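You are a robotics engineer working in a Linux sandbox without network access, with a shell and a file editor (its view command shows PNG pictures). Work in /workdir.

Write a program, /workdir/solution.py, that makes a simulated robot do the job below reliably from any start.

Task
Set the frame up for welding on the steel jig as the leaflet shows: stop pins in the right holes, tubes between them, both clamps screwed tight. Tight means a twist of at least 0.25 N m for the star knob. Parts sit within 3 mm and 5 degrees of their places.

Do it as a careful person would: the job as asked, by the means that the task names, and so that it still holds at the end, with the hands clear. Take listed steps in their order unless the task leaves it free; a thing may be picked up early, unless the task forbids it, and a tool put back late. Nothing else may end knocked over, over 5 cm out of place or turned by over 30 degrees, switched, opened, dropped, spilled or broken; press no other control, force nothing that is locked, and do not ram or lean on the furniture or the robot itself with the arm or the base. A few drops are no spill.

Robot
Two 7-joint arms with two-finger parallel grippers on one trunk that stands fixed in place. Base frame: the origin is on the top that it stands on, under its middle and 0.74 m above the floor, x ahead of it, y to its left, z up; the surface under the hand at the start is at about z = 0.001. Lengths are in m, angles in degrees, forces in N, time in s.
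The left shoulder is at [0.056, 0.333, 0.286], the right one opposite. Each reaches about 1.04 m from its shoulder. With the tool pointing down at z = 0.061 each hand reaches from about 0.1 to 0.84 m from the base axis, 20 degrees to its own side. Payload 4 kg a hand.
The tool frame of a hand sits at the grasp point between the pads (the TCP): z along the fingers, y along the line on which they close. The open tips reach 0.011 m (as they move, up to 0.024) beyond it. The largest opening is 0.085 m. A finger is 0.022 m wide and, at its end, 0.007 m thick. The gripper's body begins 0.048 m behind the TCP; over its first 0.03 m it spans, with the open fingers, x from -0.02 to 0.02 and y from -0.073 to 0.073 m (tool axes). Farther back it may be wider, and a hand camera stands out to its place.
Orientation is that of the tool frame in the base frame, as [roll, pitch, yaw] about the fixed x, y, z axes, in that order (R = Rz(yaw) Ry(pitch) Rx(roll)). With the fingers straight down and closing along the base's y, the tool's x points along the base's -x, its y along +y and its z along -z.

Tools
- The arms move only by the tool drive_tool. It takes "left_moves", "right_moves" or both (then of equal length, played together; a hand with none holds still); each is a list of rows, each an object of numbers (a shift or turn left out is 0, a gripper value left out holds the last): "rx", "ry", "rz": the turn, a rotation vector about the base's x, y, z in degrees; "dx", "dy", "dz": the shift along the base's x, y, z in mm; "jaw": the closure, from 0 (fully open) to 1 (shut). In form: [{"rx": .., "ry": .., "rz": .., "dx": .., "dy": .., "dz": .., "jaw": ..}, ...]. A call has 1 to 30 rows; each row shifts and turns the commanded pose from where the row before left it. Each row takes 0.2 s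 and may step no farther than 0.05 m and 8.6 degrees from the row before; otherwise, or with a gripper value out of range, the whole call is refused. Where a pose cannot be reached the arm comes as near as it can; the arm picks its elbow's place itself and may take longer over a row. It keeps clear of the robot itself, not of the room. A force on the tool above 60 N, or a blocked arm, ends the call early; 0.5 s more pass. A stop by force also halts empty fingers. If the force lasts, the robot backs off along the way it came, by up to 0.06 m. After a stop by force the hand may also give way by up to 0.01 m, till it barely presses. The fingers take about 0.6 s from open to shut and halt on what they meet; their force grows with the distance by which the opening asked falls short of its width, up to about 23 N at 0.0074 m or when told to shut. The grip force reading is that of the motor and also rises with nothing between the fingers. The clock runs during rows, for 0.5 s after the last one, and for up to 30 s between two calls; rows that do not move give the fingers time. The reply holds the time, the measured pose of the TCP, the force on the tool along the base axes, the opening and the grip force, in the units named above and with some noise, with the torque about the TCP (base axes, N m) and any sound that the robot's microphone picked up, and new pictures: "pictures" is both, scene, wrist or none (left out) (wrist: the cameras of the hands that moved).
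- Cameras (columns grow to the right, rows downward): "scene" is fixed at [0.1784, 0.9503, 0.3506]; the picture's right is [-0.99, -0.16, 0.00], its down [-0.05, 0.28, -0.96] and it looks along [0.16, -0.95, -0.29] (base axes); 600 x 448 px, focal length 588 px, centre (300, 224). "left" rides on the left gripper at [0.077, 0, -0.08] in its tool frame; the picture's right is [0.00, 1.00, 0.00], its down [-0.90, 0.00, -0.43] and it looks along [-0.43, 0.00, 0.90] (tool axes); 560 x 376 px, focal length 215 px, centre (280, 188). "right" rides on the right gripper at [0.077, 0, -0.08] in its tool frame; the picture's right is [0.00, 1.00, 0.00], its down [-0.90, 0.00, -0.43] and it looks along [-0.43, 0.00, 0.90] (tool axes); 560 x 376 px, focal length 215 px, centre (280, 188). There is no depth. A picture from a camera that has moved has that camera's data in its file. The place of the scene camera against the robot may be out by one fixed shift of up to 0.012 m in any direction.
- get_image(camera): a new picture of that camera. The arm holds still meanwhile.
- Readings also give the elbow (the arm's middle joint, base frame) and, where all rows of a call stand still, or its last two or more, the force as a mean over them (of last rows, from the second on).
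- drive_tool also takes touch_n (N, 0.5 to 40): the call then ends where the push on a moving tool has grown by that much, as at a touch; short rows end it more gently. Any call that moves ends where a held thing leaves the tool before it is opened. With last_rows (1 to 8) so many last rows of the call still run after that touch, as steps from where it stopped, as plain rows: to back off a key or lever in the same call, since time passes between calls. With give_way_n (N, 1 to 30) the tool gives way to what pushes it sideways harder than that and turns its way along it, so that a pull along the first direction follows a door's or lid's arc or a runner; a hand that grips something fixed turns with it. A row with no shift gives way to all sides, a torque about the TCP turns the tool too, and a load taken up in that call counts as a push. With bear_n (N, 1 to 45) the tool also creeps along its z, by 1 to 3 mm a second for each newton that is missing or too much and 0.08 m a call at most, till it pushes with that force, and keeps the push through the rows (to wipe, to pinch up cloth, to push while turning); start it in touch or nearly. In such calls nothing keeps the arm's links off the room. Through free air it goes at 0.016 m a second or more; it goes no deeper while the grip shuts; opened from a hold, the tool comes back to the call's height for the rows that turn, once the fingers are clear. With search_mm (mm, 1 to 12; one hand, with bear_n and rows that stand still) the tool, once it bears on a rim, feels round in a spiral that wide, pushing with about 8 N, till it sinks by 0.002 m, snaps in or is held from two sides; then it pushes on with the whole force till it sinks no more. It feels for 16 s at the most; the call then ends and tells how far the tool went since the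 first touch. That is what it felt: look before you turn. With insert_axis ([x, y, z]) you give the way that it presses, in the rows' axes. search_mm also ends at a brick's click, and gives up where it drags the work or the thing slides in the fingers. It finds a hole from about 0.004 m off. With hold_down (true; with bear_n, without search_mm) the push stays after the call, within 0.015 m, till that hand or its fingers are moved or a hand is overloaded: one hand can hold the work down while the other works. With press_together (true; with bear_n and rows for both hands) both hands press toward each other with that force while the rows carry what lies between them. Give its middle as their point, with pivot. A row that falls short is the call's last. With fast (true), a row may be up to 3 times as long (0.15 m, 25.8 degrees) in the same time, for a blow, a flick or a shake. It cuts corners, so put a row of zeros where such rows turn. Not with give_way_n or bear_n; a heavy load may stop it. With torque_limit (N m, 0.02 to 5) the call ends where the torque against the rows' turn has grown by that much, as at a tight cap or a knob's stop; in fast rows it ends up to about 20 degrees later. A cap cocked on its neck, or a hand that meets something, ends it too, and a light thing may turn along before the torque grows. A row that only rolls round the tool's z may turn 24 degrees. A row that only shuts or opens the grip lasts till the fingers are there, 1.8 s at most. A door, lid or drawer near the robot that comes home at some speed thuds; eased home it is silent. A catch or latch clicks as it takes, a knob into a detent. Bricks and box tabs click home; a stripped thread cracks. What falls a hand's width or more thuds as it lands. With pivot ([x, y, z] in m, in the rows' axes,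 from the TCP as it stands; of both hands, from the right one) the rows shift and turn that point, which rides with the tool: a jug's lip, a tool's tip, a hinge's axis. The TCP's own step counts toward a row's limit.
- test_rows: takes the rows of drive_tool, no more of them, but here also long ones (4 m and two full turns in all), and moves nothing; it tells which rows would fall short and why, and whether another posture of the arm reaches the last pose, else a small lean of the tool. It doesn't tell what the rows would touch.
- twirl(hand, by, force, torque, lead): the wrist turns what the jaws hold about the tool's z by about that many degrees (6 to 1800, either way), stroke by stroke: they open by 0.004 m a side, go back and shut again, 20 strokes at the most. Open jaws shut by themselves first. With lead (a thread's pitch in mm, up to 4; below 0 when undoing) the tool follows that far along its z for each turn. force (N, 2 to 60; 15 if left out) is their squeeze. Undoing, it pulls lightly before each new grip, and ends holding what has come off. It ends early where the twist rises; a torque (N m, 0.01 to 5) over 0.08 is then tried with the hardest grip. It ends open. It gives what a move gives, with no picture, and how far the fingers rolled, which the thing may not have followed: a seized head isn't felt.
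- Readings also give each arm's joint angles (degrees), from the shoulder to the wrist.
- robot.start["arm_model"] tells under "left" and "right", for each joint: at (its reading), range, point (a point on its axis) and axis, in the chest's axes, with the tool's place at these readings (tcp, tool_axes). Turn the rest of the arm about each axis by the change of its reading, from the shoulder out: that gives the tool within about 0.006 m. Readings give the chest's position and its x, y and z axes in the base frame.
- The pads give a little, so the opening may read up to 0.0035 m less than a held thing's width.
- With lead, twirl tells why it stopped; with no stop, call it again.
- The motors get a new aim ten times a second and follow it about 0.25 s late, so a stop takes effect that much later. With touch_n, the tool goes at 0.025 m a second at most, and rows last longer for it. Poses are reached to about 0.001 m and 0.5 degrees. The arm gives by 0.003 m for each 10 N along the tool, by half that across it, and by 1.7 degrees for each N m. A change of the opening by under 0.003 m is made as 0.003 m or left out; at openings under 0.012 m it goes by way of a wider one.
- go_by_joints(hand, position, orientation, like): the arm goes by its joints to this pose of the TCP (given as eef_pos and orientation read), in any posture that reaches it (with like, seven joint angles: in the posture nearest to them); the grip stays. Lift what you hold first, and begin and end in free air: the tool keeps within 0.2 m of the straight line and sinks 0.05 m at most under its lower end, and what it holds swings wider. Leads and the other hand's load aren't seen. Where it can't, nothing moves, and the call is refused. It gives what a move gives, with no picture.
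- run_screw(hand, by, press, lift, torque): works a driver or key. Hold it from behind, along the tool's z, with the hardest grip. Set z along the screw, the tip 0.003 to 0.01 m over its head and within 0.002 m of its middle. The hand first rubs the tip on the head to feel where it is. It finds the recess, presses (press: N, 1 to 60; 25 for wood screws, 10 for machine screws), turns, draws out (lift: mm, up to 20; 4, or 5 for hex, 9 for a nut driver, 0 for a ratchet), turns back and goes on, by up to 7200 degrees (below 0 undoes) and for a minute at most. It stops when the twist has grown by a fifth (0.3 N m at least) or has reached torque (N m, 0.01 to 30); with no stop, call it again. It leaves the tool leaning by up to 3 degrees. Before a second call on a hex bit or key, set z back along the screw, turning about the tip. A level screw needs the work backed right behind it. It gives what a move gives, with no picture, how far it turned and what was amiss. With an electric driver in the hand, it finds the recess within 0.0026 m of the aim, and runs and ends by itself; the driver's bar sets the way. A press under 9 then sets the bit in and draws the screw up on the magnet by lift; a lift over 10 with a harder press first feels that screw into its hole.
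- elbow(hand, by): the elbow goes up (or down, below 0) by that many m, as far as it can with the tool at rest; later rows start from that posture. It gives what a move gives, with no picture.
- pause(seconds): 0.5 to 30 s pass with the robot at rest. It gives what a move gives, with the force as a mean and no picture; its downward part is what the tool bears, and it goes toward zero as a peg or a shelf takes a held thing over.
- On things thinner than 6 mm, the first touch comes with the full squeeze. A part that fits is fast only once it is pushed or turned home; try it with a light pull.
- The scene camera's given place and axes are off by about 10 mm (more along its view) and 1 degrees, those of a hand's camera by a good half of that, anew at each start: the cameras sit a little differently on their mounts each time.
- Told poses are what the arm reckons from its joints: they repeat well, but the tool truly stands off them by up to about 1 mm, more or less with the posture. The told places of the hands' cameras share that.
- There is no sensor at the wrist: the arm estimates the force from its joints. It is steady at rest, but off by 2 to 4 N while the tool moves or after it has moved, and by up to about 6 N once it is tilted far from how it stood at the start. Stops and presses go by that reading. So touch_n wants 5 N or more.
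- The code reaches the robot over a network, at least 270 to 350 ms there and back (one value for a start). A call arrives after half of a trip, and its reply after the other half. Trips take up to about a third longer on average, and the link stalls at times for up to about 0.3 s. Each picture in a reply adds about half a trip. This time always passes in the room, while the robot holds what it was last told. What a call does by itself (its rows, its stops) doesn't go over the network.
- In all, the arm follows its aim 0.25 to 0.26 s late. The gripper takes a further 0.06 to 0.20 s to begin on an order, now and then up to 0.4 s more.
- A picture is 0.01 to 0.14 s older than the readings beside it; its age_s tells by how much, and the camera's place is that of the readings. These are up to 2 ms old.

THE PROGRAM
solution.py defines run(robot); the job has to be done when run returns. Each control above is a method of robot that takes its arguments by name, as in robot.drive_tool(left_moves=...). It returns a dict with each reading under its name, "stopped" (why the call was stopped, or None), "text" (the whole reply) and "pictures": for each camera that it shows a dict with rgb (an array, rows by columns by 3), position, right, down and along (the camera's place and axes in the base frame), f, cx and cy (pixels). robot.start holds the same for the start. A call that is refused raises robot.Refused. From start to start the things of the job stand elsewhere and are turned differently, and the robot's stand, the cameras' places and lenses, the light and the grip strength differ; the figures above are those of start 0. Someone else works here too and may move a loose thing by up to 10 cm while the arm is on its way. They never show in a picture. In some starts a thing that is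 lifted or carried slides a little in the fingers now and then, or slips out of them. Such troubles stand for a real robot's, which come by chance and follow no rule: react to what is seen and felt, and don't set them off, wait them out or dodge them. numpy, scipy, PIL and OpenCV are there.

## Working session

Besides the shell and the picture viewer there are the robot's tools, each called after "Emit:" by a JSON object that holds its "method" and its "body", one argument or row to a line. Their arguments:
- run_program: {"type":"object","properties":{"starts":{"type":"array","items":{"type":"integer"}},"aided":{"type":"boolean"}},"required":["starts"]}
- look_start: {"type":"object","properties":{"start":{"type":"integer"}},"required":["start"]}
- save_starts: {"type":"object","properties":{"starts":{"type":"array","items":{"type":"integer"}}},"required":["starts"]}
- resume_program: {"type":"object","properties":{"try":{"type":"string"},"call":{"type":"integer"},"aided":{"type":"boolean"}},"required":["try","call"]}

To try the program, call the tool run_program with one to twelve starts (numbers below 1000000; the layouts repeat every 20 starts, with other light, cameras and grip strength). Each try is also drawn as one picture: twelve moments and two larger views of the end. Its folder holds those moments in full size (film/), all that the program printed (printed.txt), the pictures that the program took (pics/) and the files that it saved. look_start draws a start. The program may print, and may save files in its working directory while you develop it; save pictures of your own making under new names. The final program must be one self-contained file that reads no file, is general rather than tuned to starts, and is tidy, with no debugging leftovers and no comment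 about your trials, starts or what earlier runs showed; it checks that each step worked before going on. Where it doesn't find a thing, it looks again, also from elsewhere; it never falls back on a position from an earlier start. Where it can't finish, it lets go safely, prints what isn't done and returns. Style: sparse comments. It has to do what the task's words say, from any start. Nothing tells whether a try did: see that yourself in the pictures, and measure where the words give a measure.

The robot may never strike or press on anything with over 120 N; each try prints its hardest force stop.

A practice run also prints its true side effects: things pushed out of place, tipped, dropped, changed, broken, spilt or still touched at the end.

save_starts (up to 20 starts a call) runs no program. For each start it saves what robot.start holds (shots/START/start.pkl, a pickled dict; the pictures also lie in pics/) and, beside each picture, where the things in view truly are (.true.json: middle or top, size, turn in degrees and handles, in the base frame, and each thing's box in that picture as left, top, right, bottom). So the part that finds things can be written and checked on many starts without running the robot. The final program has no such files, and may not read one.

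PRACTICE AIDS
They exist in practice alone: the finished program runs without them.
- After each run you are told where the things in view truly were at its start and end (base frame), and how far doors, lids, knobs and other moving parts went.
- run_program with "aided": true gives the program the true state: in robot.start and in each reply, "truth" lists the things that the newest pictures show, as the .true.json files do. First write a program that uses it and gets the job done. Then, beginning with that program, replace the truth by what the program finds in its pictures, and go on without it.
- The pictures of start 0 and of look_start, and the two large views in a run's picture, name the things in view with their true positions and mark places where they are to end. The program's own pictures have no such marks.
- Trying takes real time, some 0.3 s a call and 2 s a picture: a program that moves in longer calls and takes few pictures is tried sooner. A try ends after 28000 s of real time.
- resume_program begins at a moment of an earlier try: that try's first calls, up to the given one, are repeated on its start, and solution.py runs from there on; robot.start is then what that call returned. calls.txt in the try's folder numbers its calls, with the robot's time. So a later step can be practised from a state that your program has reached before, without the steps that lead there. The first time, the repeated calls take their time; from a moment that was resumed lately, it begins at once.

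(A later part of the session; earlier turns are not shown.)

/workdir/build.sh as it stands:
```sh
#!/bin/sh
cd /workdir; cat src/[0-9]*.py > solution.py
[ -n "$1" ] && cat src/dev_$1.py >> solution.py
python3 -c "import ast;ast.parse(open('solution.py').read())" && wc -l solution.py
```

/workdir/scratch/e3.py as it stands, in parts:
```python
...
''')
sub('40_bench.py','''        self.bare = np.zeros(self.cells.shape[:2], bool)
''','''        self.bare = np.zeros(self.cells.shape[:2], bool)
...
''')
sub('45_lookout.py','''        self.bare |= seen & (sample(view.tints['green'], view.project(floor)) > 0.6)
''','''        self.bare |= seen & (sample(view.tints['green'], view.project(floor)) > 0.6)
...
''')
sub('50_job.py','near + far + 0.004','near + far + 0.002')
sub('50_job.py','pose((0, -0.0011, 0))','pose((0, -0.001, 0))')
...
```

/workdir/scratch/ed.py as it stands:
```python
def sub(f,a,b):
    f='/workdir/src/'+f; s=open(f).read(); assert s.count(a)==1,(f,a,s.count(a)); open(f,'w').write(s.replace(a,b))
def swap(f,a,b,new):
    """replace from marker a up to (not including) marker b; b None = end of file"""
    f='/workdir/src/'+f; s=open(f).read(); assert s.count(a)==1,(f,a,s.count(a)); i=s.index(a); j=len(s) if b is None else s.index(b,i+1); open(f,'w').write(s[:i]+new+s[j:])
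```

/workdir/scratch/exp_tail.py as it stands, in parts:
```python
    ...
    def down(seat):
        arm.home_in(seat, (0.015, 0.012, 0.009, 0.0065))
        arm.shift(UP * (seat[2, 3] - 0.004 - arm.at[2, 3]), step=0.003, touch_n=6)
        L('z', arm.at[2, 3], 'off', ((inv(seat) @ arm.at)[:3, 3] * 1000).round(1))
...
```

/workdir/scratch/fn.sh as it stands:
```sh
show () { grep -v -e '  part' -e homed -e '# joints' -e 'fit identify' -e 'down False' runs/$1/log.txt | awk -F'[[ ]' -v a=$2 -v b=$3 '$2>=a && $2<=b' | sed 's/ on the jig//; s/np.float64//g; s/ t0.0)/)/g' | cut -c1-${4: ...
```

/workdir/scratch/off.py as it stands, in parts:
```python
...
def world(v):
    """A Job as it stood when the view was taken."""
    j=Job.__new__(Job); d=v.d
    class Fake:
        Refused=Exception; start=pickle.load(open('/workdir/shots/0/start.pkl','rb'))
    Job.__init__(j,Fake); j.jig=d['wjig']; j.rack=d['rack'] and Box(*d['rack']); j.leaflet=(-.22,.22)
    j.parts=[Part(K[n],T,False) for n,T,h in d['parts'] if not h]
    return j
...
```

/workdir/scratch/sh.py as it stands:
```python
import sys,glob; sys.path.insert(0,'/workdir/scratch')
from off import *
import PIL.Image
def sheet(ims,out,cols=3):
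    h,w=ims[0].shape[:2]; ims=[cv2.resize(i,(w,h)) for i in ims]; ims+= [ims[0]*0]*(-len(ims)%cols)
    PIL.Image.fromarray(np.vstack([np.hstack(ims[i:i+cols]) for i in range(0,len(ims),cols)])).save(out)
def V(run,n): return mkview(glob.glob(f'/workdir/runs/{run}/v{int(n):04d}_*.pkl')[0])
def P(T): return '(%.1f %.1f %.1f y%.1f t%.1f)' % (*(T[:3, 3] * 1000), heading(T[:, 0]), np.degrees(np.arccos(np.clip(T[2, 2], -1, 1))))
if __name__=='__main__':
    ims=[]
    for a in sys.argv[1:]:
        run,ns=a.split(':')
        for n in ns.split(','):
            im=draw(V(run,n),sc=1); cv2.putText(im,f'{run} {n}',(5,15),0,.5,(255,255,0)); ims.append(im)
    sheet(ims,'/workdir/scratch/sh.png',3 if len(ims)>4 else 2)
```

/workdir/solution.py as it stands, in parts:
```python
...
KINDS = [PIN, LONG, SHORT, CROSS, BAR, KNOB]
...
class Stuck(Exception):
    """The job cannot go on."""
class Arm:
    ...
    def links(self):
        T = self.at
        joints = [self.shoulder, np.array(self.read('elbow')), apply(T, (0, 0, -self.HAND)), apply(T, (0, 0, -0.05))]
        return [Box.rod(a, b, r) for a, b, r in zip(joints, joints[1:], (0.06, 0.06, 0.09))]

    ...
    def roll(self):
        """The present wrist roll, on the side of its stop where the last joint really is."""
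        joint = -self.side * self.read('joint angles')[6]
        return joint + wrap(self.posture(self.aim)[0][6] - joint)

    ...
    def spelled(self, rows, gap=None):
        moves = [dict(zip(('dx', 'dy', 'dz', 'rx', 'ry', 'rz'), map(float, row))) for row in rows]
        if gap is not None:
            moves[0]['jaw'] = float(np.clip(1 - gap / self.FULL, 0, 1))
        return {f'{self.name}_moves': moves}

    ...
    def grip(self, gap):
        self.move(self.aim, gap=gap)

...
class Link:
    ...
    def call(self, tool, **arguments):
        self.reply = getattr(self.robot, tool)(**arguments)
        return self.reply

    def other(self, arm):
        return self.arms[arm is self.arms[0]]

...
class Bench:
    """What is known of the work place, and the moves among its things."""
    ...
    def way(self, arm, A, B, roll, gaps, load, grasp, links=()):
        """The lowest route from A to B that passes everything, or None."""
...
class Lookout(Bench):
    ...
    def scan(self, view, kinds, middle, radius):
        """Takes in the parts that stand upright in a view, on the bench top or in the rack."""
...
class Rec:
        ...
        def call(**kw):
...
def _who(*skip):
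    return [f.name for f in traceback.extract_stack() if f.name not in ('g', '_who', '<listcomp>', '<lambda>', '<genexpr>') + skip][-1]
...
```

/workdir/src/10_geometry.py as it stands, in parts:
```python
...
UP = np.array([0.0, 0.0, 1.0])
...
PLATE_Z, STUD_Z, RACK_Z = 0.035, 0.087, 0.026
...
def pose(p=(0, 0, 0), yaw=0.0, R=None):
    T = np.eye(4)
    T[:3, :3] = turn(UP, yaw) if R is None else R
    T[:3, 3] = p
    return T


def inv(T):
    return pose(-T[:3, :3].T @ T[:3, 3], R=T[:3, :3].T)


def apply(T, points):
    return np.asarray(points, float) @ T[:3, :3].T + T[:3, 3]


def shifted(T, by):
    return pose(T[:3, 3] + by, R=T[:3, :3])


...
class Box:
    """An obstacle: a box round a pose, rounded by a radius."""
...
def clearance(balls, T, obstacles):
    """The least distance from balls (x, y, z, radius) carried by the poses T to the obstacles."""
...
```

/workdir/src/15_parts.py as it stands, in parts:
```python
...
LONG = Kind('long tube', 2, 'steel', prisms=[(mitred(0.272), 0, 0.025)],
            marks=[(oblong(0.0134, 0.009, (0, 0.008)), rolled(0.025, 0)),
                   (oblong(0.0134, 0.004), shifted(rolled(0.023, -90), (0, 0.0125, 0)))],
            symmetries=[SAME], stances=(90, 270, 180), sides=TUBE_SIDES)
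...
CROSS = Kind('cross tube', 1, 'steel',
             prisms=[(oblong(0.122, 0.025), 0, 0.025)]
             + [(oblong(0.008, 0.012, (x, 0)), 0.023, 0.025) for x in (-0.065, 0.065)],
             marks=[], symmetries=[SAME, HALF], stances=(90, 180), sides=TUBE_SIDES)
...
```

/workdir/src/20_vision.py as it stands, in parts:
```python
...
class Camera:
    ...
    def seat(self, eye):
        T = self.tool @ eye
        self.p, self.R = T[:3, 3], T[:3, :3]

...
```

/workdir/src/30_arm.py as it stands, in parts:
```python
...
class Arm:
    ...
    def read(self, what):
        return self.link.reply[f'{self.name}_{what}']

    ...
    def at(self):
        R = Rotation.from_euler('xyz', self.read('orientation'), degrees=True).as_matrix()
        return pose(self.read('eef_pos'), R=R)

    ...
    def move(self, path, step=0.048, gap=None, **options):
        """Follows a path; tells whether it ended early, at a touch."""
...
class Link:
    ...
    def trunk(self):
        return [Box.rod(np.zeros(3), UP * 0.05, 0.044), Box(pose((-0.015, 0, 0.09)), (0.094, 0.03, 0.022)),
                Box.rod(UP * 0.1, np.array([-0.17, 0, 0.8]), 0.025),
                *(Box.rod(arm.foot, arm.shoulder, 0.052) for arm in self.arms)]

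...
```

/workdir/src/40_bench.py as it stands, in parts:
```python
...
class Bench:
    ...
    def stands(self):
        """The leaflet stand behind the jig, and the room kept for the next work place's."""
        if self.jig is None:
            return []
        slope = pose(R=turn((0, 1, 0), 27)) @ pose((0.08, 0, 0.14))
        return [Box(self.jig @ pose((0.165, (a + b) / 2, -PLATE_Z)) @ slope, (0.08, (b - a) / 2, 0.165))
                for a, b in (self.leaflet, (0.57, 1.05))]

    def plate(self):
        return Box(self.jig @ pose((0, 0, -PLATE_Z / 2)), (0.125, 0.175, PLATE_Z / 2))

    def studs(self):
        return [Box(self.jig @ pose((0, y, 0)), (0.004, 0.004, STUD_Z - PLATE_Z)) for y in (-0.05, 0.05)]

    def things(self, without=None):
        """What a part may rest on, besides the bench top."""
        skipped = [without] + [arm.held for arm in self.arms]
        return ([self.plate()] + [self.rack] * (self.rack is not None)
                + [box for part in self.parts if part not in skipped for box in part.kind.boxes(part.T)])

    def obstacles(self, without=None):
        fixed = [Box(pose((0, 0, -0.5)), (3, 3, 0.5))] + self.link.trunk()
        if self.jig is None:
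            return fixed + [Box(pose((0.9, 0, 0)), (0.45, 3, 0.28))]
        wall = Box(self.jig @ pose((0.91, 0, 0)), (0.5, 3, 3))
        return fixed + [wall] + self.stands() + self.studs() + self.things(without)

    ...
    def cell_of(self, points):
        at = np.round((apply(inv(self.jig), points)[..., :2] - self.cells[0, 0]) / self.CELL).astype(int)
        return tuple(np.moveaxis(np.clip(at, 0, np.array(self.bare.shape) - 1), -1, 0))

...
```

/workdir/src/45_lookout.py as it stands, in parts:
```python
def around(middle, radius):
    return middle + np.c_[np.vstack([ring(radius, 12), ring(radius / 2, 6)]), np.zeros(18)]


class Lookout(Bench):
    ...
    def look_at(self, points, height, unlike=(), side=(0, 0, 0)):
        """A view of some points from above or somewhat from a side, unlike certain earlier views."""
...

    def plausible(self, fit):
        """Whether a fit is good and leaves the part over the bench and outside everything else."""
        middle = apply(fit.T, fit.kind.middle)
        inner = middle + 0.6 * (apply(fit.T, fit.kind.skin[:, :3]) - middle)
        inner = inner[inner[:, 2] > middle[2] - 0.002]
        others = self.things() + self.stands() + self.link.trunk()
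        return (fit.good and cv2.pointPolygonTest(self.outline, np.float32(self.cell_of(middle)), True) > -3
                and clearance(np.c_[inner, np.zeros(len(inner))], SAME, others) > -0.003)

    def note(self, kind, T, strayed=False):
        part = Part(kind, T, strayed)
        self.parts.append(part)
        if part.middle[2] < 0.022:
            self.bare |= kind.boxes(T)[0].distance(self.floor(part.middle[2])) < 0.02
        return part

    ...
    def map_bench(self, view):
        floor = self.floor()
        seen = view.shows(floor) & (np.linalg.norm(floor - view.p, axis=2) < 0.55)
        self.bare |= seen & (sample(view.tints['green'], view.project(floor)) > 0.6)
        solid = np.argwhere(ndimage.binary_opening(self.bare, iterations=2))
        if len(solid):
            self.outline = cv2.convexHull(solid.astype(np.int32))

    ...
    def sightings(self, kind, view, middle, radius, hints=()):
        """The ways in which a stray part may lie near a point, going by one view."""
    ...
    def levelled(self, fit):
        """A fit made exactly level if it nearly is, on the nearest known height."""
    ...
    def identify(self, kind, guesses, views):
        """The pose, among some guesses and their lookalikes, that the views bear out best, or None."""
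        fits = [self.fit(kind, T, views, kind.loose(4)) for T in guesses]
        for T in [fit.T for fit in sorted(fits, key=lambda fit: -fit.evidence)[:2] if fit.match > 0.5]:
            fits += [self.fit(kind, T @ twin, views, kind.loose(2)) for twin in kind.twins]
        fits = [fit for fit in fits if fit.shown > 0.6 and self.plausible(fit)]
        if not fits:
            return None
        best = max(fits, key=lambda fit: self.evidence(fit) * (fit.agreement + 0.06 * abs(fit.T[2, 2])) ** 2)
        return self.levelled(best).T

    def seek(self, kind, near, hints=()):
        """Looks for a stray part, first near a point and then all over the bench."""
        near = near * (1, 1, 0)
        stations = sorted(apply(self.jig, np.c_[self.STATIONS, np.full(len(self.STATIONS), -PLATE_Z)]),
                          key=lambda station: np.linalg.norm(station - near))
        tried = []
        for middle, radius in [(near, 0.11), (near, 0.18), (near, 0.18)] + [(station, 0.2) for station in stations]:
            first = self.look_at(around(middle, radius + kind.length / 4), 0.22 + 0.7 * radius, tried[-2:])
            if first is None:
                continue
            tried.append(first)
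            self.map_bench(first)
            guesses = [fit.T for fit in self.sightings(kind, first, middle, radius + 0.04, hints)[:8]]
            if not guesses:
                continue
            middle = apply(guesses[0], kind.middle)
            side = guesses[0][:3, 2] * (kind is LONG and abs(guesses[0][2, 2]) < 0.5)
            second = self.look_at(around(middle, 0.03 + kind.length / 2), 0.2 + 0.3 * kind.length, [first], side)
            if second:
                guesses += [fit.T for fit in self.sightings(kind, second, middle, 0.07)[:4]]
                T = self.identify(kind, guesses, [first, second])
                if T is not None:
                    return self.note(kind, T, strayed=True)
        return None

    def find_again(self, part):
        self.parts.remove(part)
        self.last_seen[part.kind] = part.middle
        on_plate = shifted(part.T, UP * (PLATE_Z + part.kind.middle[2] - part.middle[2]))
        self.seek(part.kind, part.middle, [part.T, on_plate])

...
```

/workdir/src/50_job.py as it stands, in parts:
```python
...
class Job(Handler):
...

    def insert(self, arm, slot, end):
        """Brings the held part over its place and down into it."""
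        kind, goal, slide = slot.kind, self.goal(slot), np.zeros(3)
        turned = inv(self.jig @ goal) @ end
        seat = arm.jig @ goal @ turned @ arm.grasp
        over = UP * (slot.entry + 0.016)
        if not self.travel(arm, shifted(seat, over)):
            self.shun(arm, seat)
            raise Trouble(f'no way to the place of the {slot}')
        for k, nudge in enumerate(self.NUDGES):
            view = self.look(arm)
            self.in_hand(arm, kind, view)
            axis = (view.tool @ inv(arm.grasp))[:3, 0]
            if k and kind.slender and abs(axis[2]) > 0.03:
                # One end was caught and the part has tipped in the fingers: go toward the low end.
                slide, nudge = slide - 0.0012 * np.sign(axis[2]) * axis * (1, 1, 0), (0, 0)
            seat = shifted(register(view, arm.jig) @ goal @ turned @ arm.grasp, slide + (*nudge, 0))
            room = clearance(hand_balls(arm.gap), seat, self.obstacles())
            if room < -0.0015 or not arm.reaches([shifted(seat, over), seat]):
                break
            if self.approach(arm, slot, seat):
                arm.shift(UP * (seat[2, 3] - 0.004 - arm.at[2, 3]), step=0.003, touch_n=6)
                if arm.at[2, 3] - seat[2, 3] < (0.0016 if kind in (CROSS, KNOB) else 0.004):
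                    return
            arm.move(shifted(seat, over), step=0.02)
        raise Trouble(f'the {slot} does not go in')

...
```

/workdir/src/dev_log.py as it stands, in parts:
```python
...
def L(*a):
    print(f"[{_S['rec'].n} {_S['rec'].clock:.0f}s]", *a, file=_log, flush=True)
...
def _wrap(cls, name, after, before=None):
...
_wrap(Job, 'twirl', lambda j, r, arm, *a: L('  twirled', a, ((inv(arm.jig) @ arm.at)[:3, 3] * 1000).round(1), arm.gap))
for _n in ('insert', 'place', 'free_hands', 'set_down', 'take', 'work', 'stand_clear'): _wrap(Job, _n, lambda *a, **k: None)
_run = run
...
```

View /workdir/scratch/sh.png

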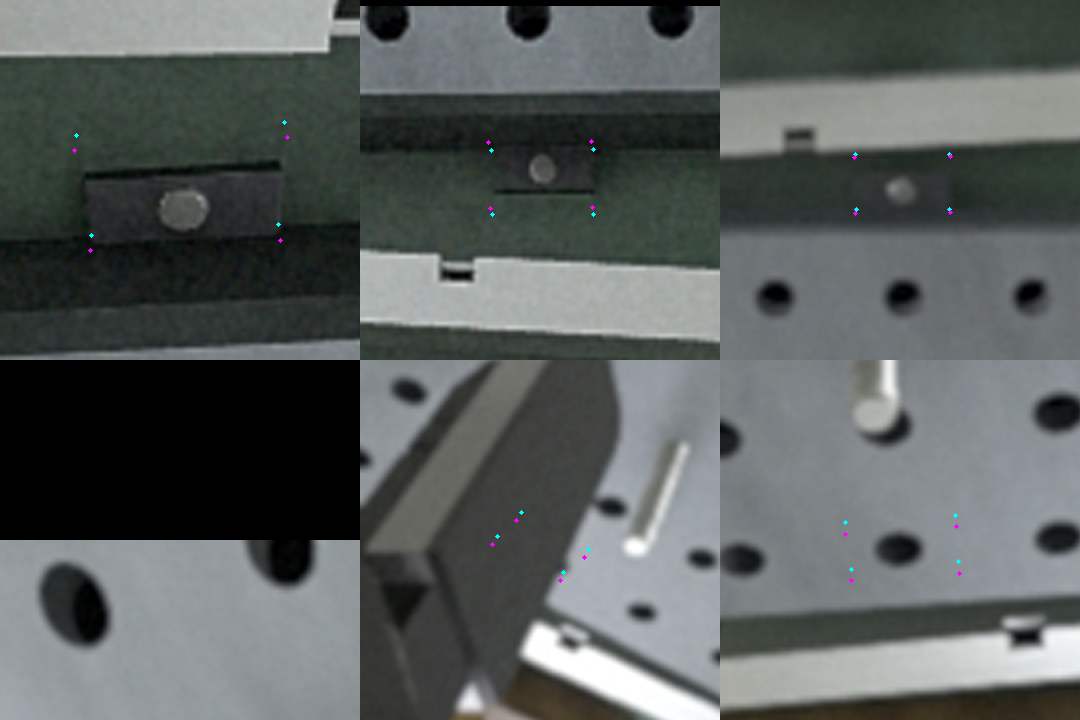

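```bash
cd /workdir; cat scratch/ed.py; python3 - <<'E'
import sys; sys.path.insert(0,'scratch')
from ed import *
swap('45_lookout.py','    def plausible(self, fit):','    def note(self','''    def plausible(self, fit):
        """Whether a fit is good and leaves the part over the bench and outside everything else."""
        middle, skin = apply(fit.T, fit.kind.middle), apply(fit.T, fit.kind.skin[:, :3])
        upper = np.c_[skin - middle, np.zeros(len(skin))][skin[:, 2] > middle[2] - 0.002]
        others = self.things() + self.stands() + self.link.trunk()
        return (fit.good and cv2.pointPolygonTest(self.outline, np.float32(self.cell_of(middle)), True) > -3
                and clearance(0.6 * upper, pose(middle), others) > -0.003
                and clearance(upper, pose(middle), [self.plate()]) > -0.003)

''')
sub('45_lookout.py','''"""The pose, among some guesses and their lookalikes, that the views bear out best, or None."""''','''"""The fit, among some guesses and their lookalikes, that the views bear out best, or None."""''')
sub('45_lookout.py','        return self.levelled(best).T\n','        return self.levelled(best)\n')
swap('45_lookout.py','    def seek(self','    def find_again(self','''    def find_near(self, kind, middle, radius, first, hints):
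        """The fit of a stray part near a point, from a view and a second, closer one, or None."""
        guesses = [fit.T for fit in self.sightings(kind, first, middle, radius + 0.04, hints)[:8]]
        if not guesses:
            return None
        middle = apply(guesses[0], kind.middle)
        side = guesses[0][:3, 2] * (kind is LONG and abs(guesses[0][2, 2]) < 0.5)
        second = self.look_at(around(middle, 0.03 + kind.length / 2), 0.2 + 0.3 * kind.length, [first], side)
        if second is None:
            return None
        guesses += [fit.T for fit in self.sightings(kind, second, middle, 0.07)[:4]]
        return self.identify(kind, guesses, [first, second])

    def seek(self, kind, near, hints=()):
        """Looks for a stray part near a point, then all over the bench until a find leaves no doubt."""
        near = near * (1, 1, 0)
        stations = sorted(apply(self.jig, np.c_[self.STATIONS, np.full(len(self.STATIONS), -PLATE_Z)]),
                          key=lambda station: np.linalg.norm(station - near))
        views, best = [], None
        for middle, radius in [(near, 0.11), (near, 0.18), (near, 0.18)] + [(station, 0.2) for station in stations]:
            view = self.look_at(around(middle, radius + kind.length / 4), 0.22 + 0.7 * radius, views[-2:])
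            if view:
                views.append(view)
                self.map_bench(view)
                fit = self.find_near(kind, middle, radius, view, hints)
                if fit and (best is None or fit.agreement > best.agreement):
                    best = fit
            if best and best.agreement > 0.76:
                break
        return best and self.note(kind, best.T, strayed=True)

''')
sub('40_bench.py','''    def studs(self):
        return [Box(self.jig @ pose((0, y, 0)), (0.004, 0.004, STUD_Z - PLATE_Z)) for y in (-0.05, 0.05)]
''','''    def fittings(self):
        """The jig's two studs and the lugs that bolt it down."""
        return ([Box(self.jig @ pose((0, y, 0)), (0.004, 0.004, STUD_Z - PLATE_Z)) for y in (-0.05, 0.05)]
                + [Box(self.jig @ pose((0, 0, -PLATE_Z)), (0.02, 0.191, 0.005))])
''')
sub('40_bench.py','self.studs()','self.fittings()')
E
grep -n studs src/*.py; . scratch/fn.sh; show 020_start19 230 420 250 | grep -e INSPECT -e down -e cross -e 'measure long' | cut -c1-260 | tail -42
```

```text
def sub(f,a,b):
    f='/workdir/src/'+f; s=open(f).read(); assert s.count(a)==1,(f,a,s.count(a)); open(f,'w').write(s.replace(a,b))
def swap(f,a,b,new):
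    """replace from marker a up to (not including) marker b; b None = end of file"""
    f='/workdir/src/'+f; s=open(f).read(); assert s.count(a)==1,(f,a,s.count(a)); i=s.index(a); j=len(s) if b is None else s.index(b,i+1); open(f,'w').write(s[:i]+new+s[j:])
src/40_bench.py:38:        """The jig's two studs and the lugs that bolt it down."""
[231 408s]   down True [ 0.3  0.2 -0.5] [-0.1, 1.1, -0.8]
[235 412s] INSPECT [('stop ', '(0.2 0.0 -0.0 y57.0)')]
[257 453s]   down True [0.3 0.7 0.3] [-1.2, 0.2, 1.1]
[261 457s] INSPECT [('long ', '(0.7 -1.4 -0.0 y0.2)')]
[280 486s]   down True [0.4 0.1 0.4] [-0.4, 0.7, 0.8]
[284 490s] INSPECT [('long ', '(0.4 -0.6 -0.0 y-0.0)'), ('long ', '(0.6 -1.3 -0.0 y0.2)')]
[305 525s]   down True [-0.  -0.8  0.1] [-1.3, -0.7, 0.9]
[309 529s] INSPECT [('short', '(0.0 -0.3 25.0 y179.9 t180.0)'), ('long ', '(0.3 -1.3 0.0 y0.2)'), ('long ', '(0.5 -0.9 -0.0 y0.0)')]
[330 562s]   down True [-0.5  1.8  0.3] [0.0, 0.7, 2.2]
[334 566s] INSPECT [('short', '(-0.3 0.3 -0.0 y0.4)'), ('long ', '(0.4 -1.5 -0.0 y0.2)'), ('long ', '(-0.7 -0.9 -0.0 y-0.1)'), ('short', '(0.2 0.0 25.0 y179.6 t180.0)')]
[334 566s] == cross tube at x = 0 mm, y = 0 mm try 1 cpu 34
[334 566s] plan cross tube (438.2 -422.1 0.0 y173.3) ('right', 'pick', '(438.2 -422.1 26.5 y-6.7 t180.0)', 'drop', '(382.0 4.9 61.5 y-0.1 t180.0)', 'gap', 0.037, 'cost', (1.6), 'G', array([-0.   ,  0.   ,  0.027]))
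[337 572s]    fit spot cross tube (438.5 -422.3 0.0 y173.1) sh1.00 m0.98 ag0.98 ti0.98 err[ 0.5 -0.3 -0.5] yaw-97.0 tilt0
[342 578s]    fit in_hand cross tube (438.1 -422.2 -0.2 y173.2 t0.2) sh1.00 m0.99 ag0.99 ti0.90 err[ 0.2 -0.2 -0.7] yaw-97.0 tilt0
[345 587s]    fit in_hand cross tube (383.2 6.2 75.9 y-179.5) sh1.00 m0.91 ag0.84 ti0.94 err[0.2 0.2 0.4] yaw-90.0 tilt0
[351 595s]   down True [-0.1  0.8  2.1] [-0.3, 1.2, -0.7]
[353 597s]    fit in_hand cross tube (383.0 6.4 76.0 y-179.3 t0.7) sh1.00 m0.90 ag0.76 ti0.92 err[ 0.1  0.4 -0.5] yaw-89.0 tilt1
[359 605s]   down True [0.4 0.5 2.7] [-0.6, 0.8, 1.7]
[361 607s]    fit in_hand cross tube (383.3 6.9 76.1 y-179.8 t0.5) sh1.00 m0.94 ag0.91 ti0.91 err[ 0.4 -0.2 -0.4] yaw-90.0 tilt0
[367 615s]   down True [0.5 0.5 2.8] [-0.1, 0.8, 1.4]
[369 617s]    fit in_hand cross tube (383.7 7.8 75.7 y-179.8 t0.3) sh1.00 m0.94 ag0.89 ti0.91 err[ 0.7 -0.2  0.2] yaw-90.0 tilt0
[375 625s]   down True [0.9 0.  2.1] [0.2, 0.9, -0.9]
[377 628s]    fit in_hand cross tube (382.9 5.9 76.2 y-179.8 t0.3) sh1.00 m0.89 ag0.82 ti0.92 err[-0.2 -0.1 -0.3] yaw-90.0 tilt1
[383 634s]   down True [ 0.8  0.6 24.2] [-0.5, 1.3, -1.0]
[385 636s]    fit in_hand cross tube (384.0 6.4 75.6 y-179.6 t0.3) sh1.00 m0.91 ag0.84 ti0.93 err[-0.   0.4  0.1] yaw-90.0 tilt0
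[391 644s]   down True [0.5 1.  2.9] [1.2, 1.0, 2.3]
[393 646s]    fit in_hand cross tube (380.1 4.2 75.9 y179.9 t0.3) sh1.00 m0.93 ag0.87 ti0.91 err[ 0.2  0.3 -0.6] yaw-90.0 tilt0
[399 654s]   down True [ 0.6 -0.1  2.5] [0.5, 1.7, 0.0]
[401 656s]    fit in_hand cross tube (381.8 5.6 75.8 y180.0 t0.2) sh1.00 m0.93 ag0.89 ti0.91 err[-0.1 -0.4 -0.7] yaw-90.0 tilt0
[407 664s]   down True [0.4 0.4 1.5] [0.2, -0.2, 0.1]
[411 669s]    fit measure long tube (305.9 4.5 35.0 y-89.9) sh1.00 m0.74 ag0.74 ti0.84 err[-0.1 -0.5 -0.5] yaw-90.0 tilt0
[411 669s] INSPECT [('cross', '(-1.4 -0.0 0.0 y179.4)'), ('long ', '(0.7 -2.1 -0.0 y0.0)'), ('long ', '(0.4 -1.6 -0.0 y0.1)'), ('short', '(-1.2 0.1 25.0 y180.0 t180.0)'), ('short', '(-0.1 0.6 0.0 y0.3)')]
```

```bash
cd /workdir; python3 - <<'E'
import sys; sys.path.insert(0,'scratch')
from ed import *
sub('50_job.py','''    def insert(self, arm, slot, end):''','''    def work_in(self, arm, height):
        """Slides and turns the cross tube a little under a light push, so that its tabs find the notches."""
        middle = pose((arm.at @ inv(arm.grasp))[:3, 3])
        pressed = inv(middle) @ shifted(arm.aim, -UP * (height + 0.0005))
        wave = np.sin(np.linspace(0, 2 * np.pi, 13))
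        steps = [pose(self.jig[:3, 1] * 0.0019 * s) for s in wave] + [pose(yaw=1.6 * s) for s in wave]
        arm.move([middle @ step @ pressed for step in steps])

    def insert(self, arm, slot, end):''')
sub('50_job.py','''                if arm.at[2, 3] - seat[2, 3] < (0.0016''','''                if kind is CROSS and 0.0008 < arm.at[2, 3] - seat[2, 3] < 0.005:
                    self.work_in(arm, arm.at[2, 3] - seat[2, 3])
                if arm.at[2, 3] - seat[2, 3] < (0.0016''')
s=open('src/dev_log.py').read()
s=s.replace("for _n in ('insert'","_wrap(Job, 'work_in', lambda j, r, arm, h: L('  WORKED IN', round(h * 1000, 1), ((arm.at[:3, 3] - _S['seat'][:3, 3]) * 1000).round(1), arm.read('wrist_force')))\nfor _n in ('insert'")
open('src/dev_log.py','w').write(s)
E
cat scratch/mkres.py; grep -h -A14 '== cross' runs/020_start*/log.txt | grep down | cut -c1-100; sed -n 340,348p runs/020_start19/calls.txt | cut -c1-200
```

```text
"""mkres.py RUN CALL [tail.py]: solution.py that resumes with the state of the last view at or before CALL."""
import sys,os; sys.path.insert(0,'/workdir/scratch')
from off import *
import base64
run,call=sys.argv[1],int(sys.argv[2])
fs=[f for f in sorted(glob.glob(f'/workdir/runs/{run}/v*.pkl')) if int(os.path.basename(f)[1:5])<=call]
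last={}
for f in fs[::-1]:
    d=pickle.load(open(f,'rb')); last.setdefault(d['arm'],d); last.setdefault('any',d)
    if len(last)==3: break
j=Job(types.SimpleNamespace(start=pickle.load(open(f"/workdir/shots/{int(run.split('start')[1])%20}/start.pkl",'rb'))))
arms=[]
for a in j.arms:
    v=last[a.name]; d={k:x for k,x in a.__dict__.items() if k!='link'}
    d.update(eye=v['eye'],jig=v['jig'],white=v['white'],focal=v['f'],centre=v['centre'],foot=v.get('foot',a.foot),shoulder=v.get('shoulder',a.shoulder)); arms.append(d)
v=last['any']; S={k:v.get(k) for k in ('wjig','rack','parts','slots','leaflet','bare','tight','grasp','arm')}; S['arms']=arms
tail=f'''
import base64
STATE = {base64.b64encode(pickle.dumps(S))!r}
def restore(robot):
    S = pickle.loads(base64.b64decode(STATE)); K = {{k.name: k for k in KINDS}}
    def link_init(self, robot):
        self.robot, self.reply = robot, robot.start; self.arms = []
        for d in S['arms']:
            a = Arm.__new__(Arm); a.__dict__.update(d); a.link = self; a.aim = a.at; self.arms.append(a)
    Link.__init__ = link_init
    j = Job(robot); j.jig = S['wjig']; j.rack = Box(*S['rack']); j.leaflet = S['leaflet']
    j.bare = np.unpackbits(S['bare'])[:j.bare.size].reshape(j.bare.shape).astype(bool)
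    j.outline = cv2.convexHull(np.argwhere(ndimage.binary_opening(j.bare, iterations=2)).astype(np.int32))
    j.parts = [Part(K[n], T, False) for n, T, h in S['parts']]
    for p, (n, T, h) in zip(j.parts, S['parts']):
        if h: a = [a for a in j.arms if a.name == S['arm']][0]; a.held, a.grasp, a.width = p, S['grasp'], a.gap
    for k, (s, i) in enumerate(zip(j.slots, S['slots'])):
        if i is not None: j.book(s, j.parts[i], inv(j.jig) @ j.parts[i].T); s.tight = bool(S['tight'] and S['tight'][k])
    return j
def _run(robot):
    j = restore(robot)
    try: j.assemble()
    except (Stuck, Trouble) as r: print('Stopped', r)
    j.stand_clear(); print([str(s) for s in j.slots if not s.done])
'''
os.system('/workdir/build.sh log')
open('/workdir/solution.py','a').write(tail+(open(sys.argv[3]).read() if sys.argv[3:] else ''))
[357 637s]   down True [0.6 0.2 2.8] [-1.5, 2.5, 1.3]
[365 648s]   down True [0.4 0.5 0.1] [1.5, 1.0, 1.1]
[351 595s]   down True [-0.1  0.8  2.1] [-0.3, 1.2, -0.7]
[359 605s]   down True [0.4 0.5 2.7] [-0.6, 0.8, 1.7]
[459 860s]   down True [ 0.8 -0.1 22.3] [0.5, 1.3, 0.3]
[467 870s]   down True [-0.   0.1  1.2] [0.7, 1.2, 1.2]
[341 591s]   down True [-0.  -0.3  0.4] [-0.7, 0.4, 1.2]
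[402 744s]   down True [-0.   0.3  0.1] [-1.2, -1.1, 2.4]
[360 628s]   down True [-0.   0.  -0.1] [2.9, -1.4, 0.7]
[350 618s]   down True [-0.2  0.2  0.1] [2.8, 0.0, 3.0]
[360 716s]   down False [ 0.3 -0.  -0.2] [-0.9, -0.4, 6.0]
[393 724s]   down True [0.1 0.6 0.4] [-0.8, 0.9, 0.0]
[351 626s]   down True [0.1 0.9 2.3] [-0.5, 1.1, -1.6]
[359 636s]   down True [-0.1 -0.   0.1] [-0.5, 1.2, 1.2]
[358 643s]   down True [0.3 0.1 0.5] [-1.0, -1.9, 0.0]
340 575.8 s drive_tool
341 577.0 s drive_tool
342 578.0 s drive_tool
343 579.5 s test_rows
344 585.9 s drive_tool
345 587.0 s drive_tool
346 587.6 s test_rows
347 588.6 s drive_tool
348 589.7 s drive_tool
```

```bash
cd /workdir; for f in runs/0{11,14,18,19,20}_start*/log.txt; do grep -H -B3 -A1 'slipped out' $f | grep -v -e homed | cut -c1-230; done | head -80; for f in runs/020_start*/printed.txt; do echo $f; cat $f | cut -c1-300; done
```

```text
runs/011_start0/log.txt-[568 1358s]    fit spot long tube (102.1 168.2 13.2 y88.6 t90.3) sh1.00 m0.98 ag0.98 ti0.89 err[ 0.6 -2.1  0.1] yaw89.0 tilt90
runs/011_start0/log.txt-[572 1364s] pick True gap 0.0253 [0.8, 1.0, 2.4]
runs/011_start0/log.txt-[574 1369s]   # drive_tool ['stopped in row 4 (left hand): the held thing left the tool; the commanded pose is now the measured one']
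runs/011_start0/log.txt:[574 1369s] TROUBLE in travel : the long tube slipped out
runs/011_start0/log.txt-[578 1381s]   # joints left [-62.  15.  -0.  92.  -0.  73.  -0.] [-61.3, 15.2, 1.0, 91.9, -0.1, 73.0, 0.1] None
runs/011_start3/log.txt-[103 218s]    fit spot stop pin (473.1 306.6 26.0 y5.6 t0.0) sh1.00 m1.00 ag1.00 ti0.96 err[-0.9  0.6 -0. ] yaw-90.0 tilt0
runs/011_start3/log.txt-[107 223s] pick True gap 0.0248 [1.6, -1.0, -0.1]
runs/011_start3/log.txt-[109 225s]   # drive_tool ['stopped in row 4 (left hand): the held thing left the tool; the commanded pose is now the measured one']
runs/011_start3/log.txt:[109 225s] TROUBLE in travel : the stop pin slipped out
runs/011_start3/log.txt-[113 230s]   view seek left [0.475 0.251 0.297] [ -5  23   8 103 -26  61 116]
runs/011_start4/log.txt-[153 339s]    fit spot stop pin (474.9 306.2 26.0 y-26.8 t0.0) sh1.00 m0.99 ag0.99 ti0.96 err[ 0.9  0.2 -0. ] yaw-90.0 tilt0
runs/011_start4/log.txt-[157 344s] pick True gap 0.0249 [-1.6, -0.5, 0.0]
runs/011_start4/log.txt-[159 347s]   # drive_tool ['stopped in row 4 (left hand): the held thing left the tool; the commanded pose is now the measured one']
runs/011_start4/log.txt:[159 347s] TROUBLE in travel : the stop pin slipped out
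runs/011_start4/log.txt-[163 352s]   view seek left [0.487 0.253 0.296] [-23  16 -18 112 -19  45  78]
--
runs/011_start4/log.txt-[305 603s]    fit spot long tube (373.6 230.3 0.0 y-177.1 t0.0) sh1.00 m1.00 ag1.00 ti0.95 err[ 0.6 -1.7 -0.5] yaw-177.0 tilt0
runs/011_start4/log.txt-[309 609s] pick True gap 0.0249 [0.5, 0.5, 0.6]
runs/011_start4/log.txt-[311 612s]   # drive_tool ['stopped in row 11 (right hand): the held thing left the tool; the commanded pose is now the measured one']
runs/011_start4/log.txt:[311 612s] TROUBLE in travel : the long tube slipped out
runs/011_start4/log.txt-[315 619s]   # joints right [ 57.  15.   0. 115.  -2.  30.   4.] [56.9, 15.2, -0.2, 114.6, -1.9, 30.2, 4.4] None
runs/011_start5/log.txt-[156 310s]    fit spot stop pin (287.5 463.7 26.0 y17.8 t0.0) sh1.00 m0.98 ag0.98 ti0.96 err[-0.5 -0.3  0. ] yaw-90.0 tilt0
runs/011_start5/log.txt-[160 316s] pick True gap 0.0247 [-0.6, -0.9, 2.5]
runs/011_start5/log.txt-[162 318s]   # drive_tool ['stopped in row 4 (left hand): the held thing left the tool; the commanded pose is now the measured one']
runs/011_start5/log.txt:[162 318s] TROUBLE in travel : the stop pin slipped out
runs/011_start5/log.txt-[166 324s]   view seek left [0.392 0.598 0.297] [-32  13   5 113  -1  55 -23]
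--
runs/011_start5/log.txt-[226 427s]    fit spot long tube (339.5 323.7 0.0 y-177.6 t0.0) sh1.00 m1.00 ag1.00 ti0.95 err[-0.5 -0.3 -0.5] yaw-178.0 tilt0
runs/011_start5/log.txt-[230 433s] pick True gap 0.0247 [0.2, 0.1, -1.4]
runs/011_start5/log.txt-[232 435s]   # drive_tool ['stopped in row 4 (left hand): the held thing left the tool; the commanded pose is now the measured one']
runs/011_start5/log.txt:[232 435s] TROUBLE in travel : the long tube slipped out
runs/011_start5/log.txt-[238 450s]   # joints right [ 69.  35.   0.  82.   4.  44. -12.] [68.6, 34.7, -0.9, 81.8, 5.7, 44.0, -12.8] None
runs/014_start17/log.txt-[327 580s]   in hand True (-0.1 0.1 1.3 y0.1 t0.2) jig (0.0 0.0 0.0 y-0.0 t0.0)
runs/014_start17/log.txt-[327 580s] pick True gap 0.0248 [0.7, 0.9, 1.6]
runs/014_start17/log.txt-[329 583s]   # drive_tool ['stopped in row 5 (right hand): the held thing left the tool; the commanded pose is now the measured one']
runs/014_start17/log.txt:[329 583s] TROUBLE in travel : the short tube slipped out
runs/014_start17/log.txt-[334 588s]   view seek right [ 0.521 -0.407  0.297] [-25  18 -18 101   6  62   5]
runs/014_start8/log.txt-[390 674s]   in hand True (1.2 0.1 26.9 y-179.9 t164.7) jig (0.0 0.0 0.0 y0.0 t0.0)
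runs/014_start8/log.txt-[390 674s] pick True gap 0.028 [-2.0, -1.3, 2.7]
runs/014_start8/log.txt-[392 676s]   # drive_tool ['stopped in row 4 (right hand): the held thing left the tool; the commanded pose is now the measured one']
runs/014_start8/log.txt:[392 676s] TROUBLE in travel : the clamp bar slipped out
runs/014_start8/log.txt-[400 694s]   # joints left [75. 48. -0. 58. -6. 55. 17.] [74.8, 47.7, -1.3, 57.8, -4.6, 55.4, 16.4] None
runs/018_start17/log.txt-[24 678s]   in hand True (-0.2 0.0 26.8 y180.0 t180.0) jig (0.0 0.0 0.0 y-0.0 t0.0)
runs/018_start17/log.txt-[24 678s] pick True gap 0.0248 [0.8, 0.4, 1.7]
runs/018_start17/log.txt-[26 681s]   # drive_tool ['heard: thud', 'stopped in row 8 (right hand): the held thing left the tool; the commanded pose is now the measured one']
runs/018_start17/log.txt:[26 681s] TROUBLE in travel : the short tube slipped out
runs/018_start17/log.txt-[31 689s]   # joints right [-31.  17.   0. 110. -23.  56. 104.] [-32.0, 17.0, -1.3, 109.9, -23.9, 55.9, 104.6] None
--
runs/018_start17/log.txt-[102 832s]   in hand True (-8.7 0.0 31.6 y180.0 t150.0) jig (0.0 0.0 0.0 y-0.0 t0.0)
runs/018_start17/log.txt-[102 832s] pick True gap 0.0248 [-0.6, 1.6, 7.6]
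runs/018_start17/log.txt-[104 835s]   # drive_tool ['stopped in row 5 (right hand): the held thing left the tool; the commanded pose is now the measured one']
runs/018_start17/log.txt:[104 835s] TROUBLE in travel : the cross tube slipped out
runs/018_start17/log.txt-[109 841s]   view seek right [ 0.43  -0.479  0.297] [-28  21  21 104 -29  65 122]
runs/019_start17/log.txt-[466 1874s]   down True [ 0.3 -0.8 25.7] [-1.0, -1.1, 0.6]
runs/019_start17/log.txt-[467 1875s] TROUBLE in insert : the clamp bar at x = 0 mm, y = -50 mm on the jig does not go in
runs/019_start17/log.txt-[469 1877s]   # drive_tool ['stopped in row 2 (left hand): the held thing left the tool; the commanded pose is now the measured one']
runs/019_start17/log.txt:[469 1877s] TROUBLE in travel : the clamp bar slipped out
runs/019_start17/log.txt-[474 1883s]   # joints left [ 73.  26.  -0.  98.  23.  53. -86.] [73.5, 25.7, 0.7, 97.6, 23.8, 53.1, -86.7] None
runs/020_start20/log.txt-[62 137s]    fit spot stop pin (411.5 306.1 26.0 y12.1 t0.0) sh1.00 m0.99 ag0.99 ti0.67 err[-0.5  0.1 -0. ] yaw-90.0 tilt0
runs/020_start20/log.txt-[66 142s] pick True gap 0.0248 [0.3, -0.4, -0.6]
runs/020_start20/log.txt-[68 145s]   # drive_tool ['stopped in row 5 (left hand): the held thing left the tool; the commanded pose is now the measured one']
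runs/020_start20/log.txt:[68 145s] TROUBLE in travel : the stop pin slipped out
runs/020_start20/log.txt-[73 150s]   view seek left [0.425 0.287 0.297] [  43   14   15  118   21   50 -102]
--
runs/020_start20/log.txt-[278 484s]   in hand True (0.8 0.1 25.8 y-179.9 t179.9) jig (0.0 0.0 0.0 y-0.0 t0.0)
runs/020_start20/log.txt-[278 484s] pick True gap 0.0248 [1.4, 1.0, 0.4]
runs/020_start20/log.txt-[280 487s]   # drive_tool ['stopped in row 6 (right hand): the held thing left the tool; the commanded pose is now the measured one']
runs/020_start20/log.txt:[280 487s] TROUBLE in travel : the long tube slipped out
runs/020_start20/log.txt-[285 492s]   view seek right [0.276 0.171 0.297] [ 59  22 -13 107  16  33 -22]
--
runs/020_start20/log.txt-[331 631s]   in hand True (3.9 0.1 26.2 y179.8 t165.1) jig (0.0 0.0 0.0 y-0.0 t0.0)
runs/020_start20/log.txt-[331 631s] pick True gap 0.0253 [0.5, -1.7, 0.3]
runs/020_start20/log.txt-[333 633s]   # drive_tool ['stopped in row 4 (right hand): the held thing left the tool; the commanded pose is now the measured one']
runs/020_start20/log.txt:[333 633s] TROUBLE in travel : the long tube slipped out
runs/020_start20/log.txt-[338 643s]   # joints right [ 64.  25.   0. 100. -22.  45.  70.] [62.8, 25.3, -2.1, 100.3, -21.9, 45.0, 69.6] None
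runs/020_start22/log.txt-[228 460s]    fit spot stop pin (412.2 264.0 26.0 y-9.7 t0.0) sh1.00 m1.00 ag1.00 ti0.96 err[ 0.2 -0.  -0. ] yaw-90.0 tilt0
runs/020_start22/log.txt-[232 466s] pick True gap 0.0247 [0.2, -0.6, 4.3]
runs/020_start22/log.txt-[234 468s]   # drive_tool ['stopped in row 5 (left hand): the held thing left the tool; the commanded pose is now the measured one']
runs/020_start22/log.txt:[234 468s] TROUBLE in travel : the stop pin slipped out
runs/020_start22/log.txt-[239 476s]   # joints left [ -5.  18.  -0. 114. -24.  52. 111.] [-6.9, 18.7, -1.9, 113.6, -24.8, 52.4, 111.1] None
runs/020_start18/printed.txt
clock 1282.7 calls 502 None
runs/020_start19/printed.txt
clock 1268.2 calls 538 None
runs/020_start20/printed.txt
clock 1622.8 calls 616 ['68:the stop pin slipped out', '280:the long tube slipped out', '333:the long tube slipped out', '414:the short tube is not where it was', '484:the clamp bar is not where it was']
runs/020_start21/printed.txt
clock 1225.4 calls 476 None
runs/020_start22/printed.txt
clock 1365.5 calls 530 ['234:the stop pin slipped out']
runs/020_start23/printed.txt
clock 1268.5 calls 496 None
runs/020_start24/printed.txt
clock 1303.6 calls 524 ['438:the star knob is not where it was']
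runs/020_start25/printed.txt
clock 1595.9 calls 543 None
runs/020_start26/printed.txt
clock 1399.7 calls 571 None
runs/020_start28/printed.txt
clock 1300.2 calls 496 None
runs/020_start34/printed.txt
clock 1256.7 calls 484 None
runs/020_start37/printed.txt
clock 1300.9 calls 504 None
```

```bash
cd /workdir; cat > scratch/chaos_tail.py <<'E'

_travel0 = Bench.travel; _C = {}
def _travel(j, arm, T, gap=None):
    if 'rng' not in _C:
        rng = _C['rng'] = np.random.default_rng(int(j.link.robot.start['pictures']['left']['rgb'].astype(int).sum()))
        _C['n'] = {}; _C['want'] = {('stop pin', int(rng.integers(1, 4))), ('stop pin', int(rng.integers(7, 10))), ('star knob', 1 + int(rng.integers(0, 2)))}
        L('chaos', _C['want'])
    if _S['rec'].n > 950 and _who('_travel') not in ('park', 'stand_clear'): raise Stuck('call budget')
    if arm.held and _who('_travel') == 'insert':
        name = arm.held.kind.name; _C['n'][name] = _C['n'].get(name, 0) + 1
        if (name, _C['n'][name]) in _C['want']:
            path = j.way(arm, arm.aim, T, arm.roll(), (arm.gap,), arm.held, arm.grasp, j.link.other(arm).links())
            if path:
                k = int(_C['rng'].integers(2, max(3, len(path) - 1)))
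                arm.move(path[:k], 0.03); L('CHAOS drop', name, P(arm.at @ inv(arm.grasp)))
                arm.link.call('drive_tool', **arm.spelled([np.zeros(6)], 0.07)); arm.grip(0)
    return _travel0(j, arm, T, gap)
Bench.travel = _travel
E
./build.sh log; cat scratch/chaos_tail.py >> solution.py; python3 -c "import ast;ast.parse(open('solution.py').read())"; cat > scratch/t18.py <<'E'
import sys; sys.path.insert(0,'/workdir/scratch')
from sh import *
v=V('020_start25',54); j=world(v)
j.bare=np.unpackbits(v.d['bare'])[:j.bare.size].reshape(j.bare.shape).astype(bool); j.map_bench(v)
j.scan(v,KINDS[1:],apply(j.jig,(0.05,-0.33,-PLATE_Z)),0.27)
for p in j.parts: print(p.kind.name,P(p.T))
E
python3 scratch/t18.py | grep -v pin; nproc
```

```text
1932 solution.py
star knob (270.1 545.6 -0.0 y3.6 t0.0)
long tube (351.9 -133.4 0.0 y-3.3 t0.0)
short tube (355.6 -199.5 -0.0 y-2.7 t0.0)
short tube (415.8 -256.9 -0.0 y-1.9 t0.0)
cross tube (451.4 -301.3 -0.0 y-0.1 t0.0)
clamp bar (374.0 -359.4 0.0 y175.6 t0.0)
2
```

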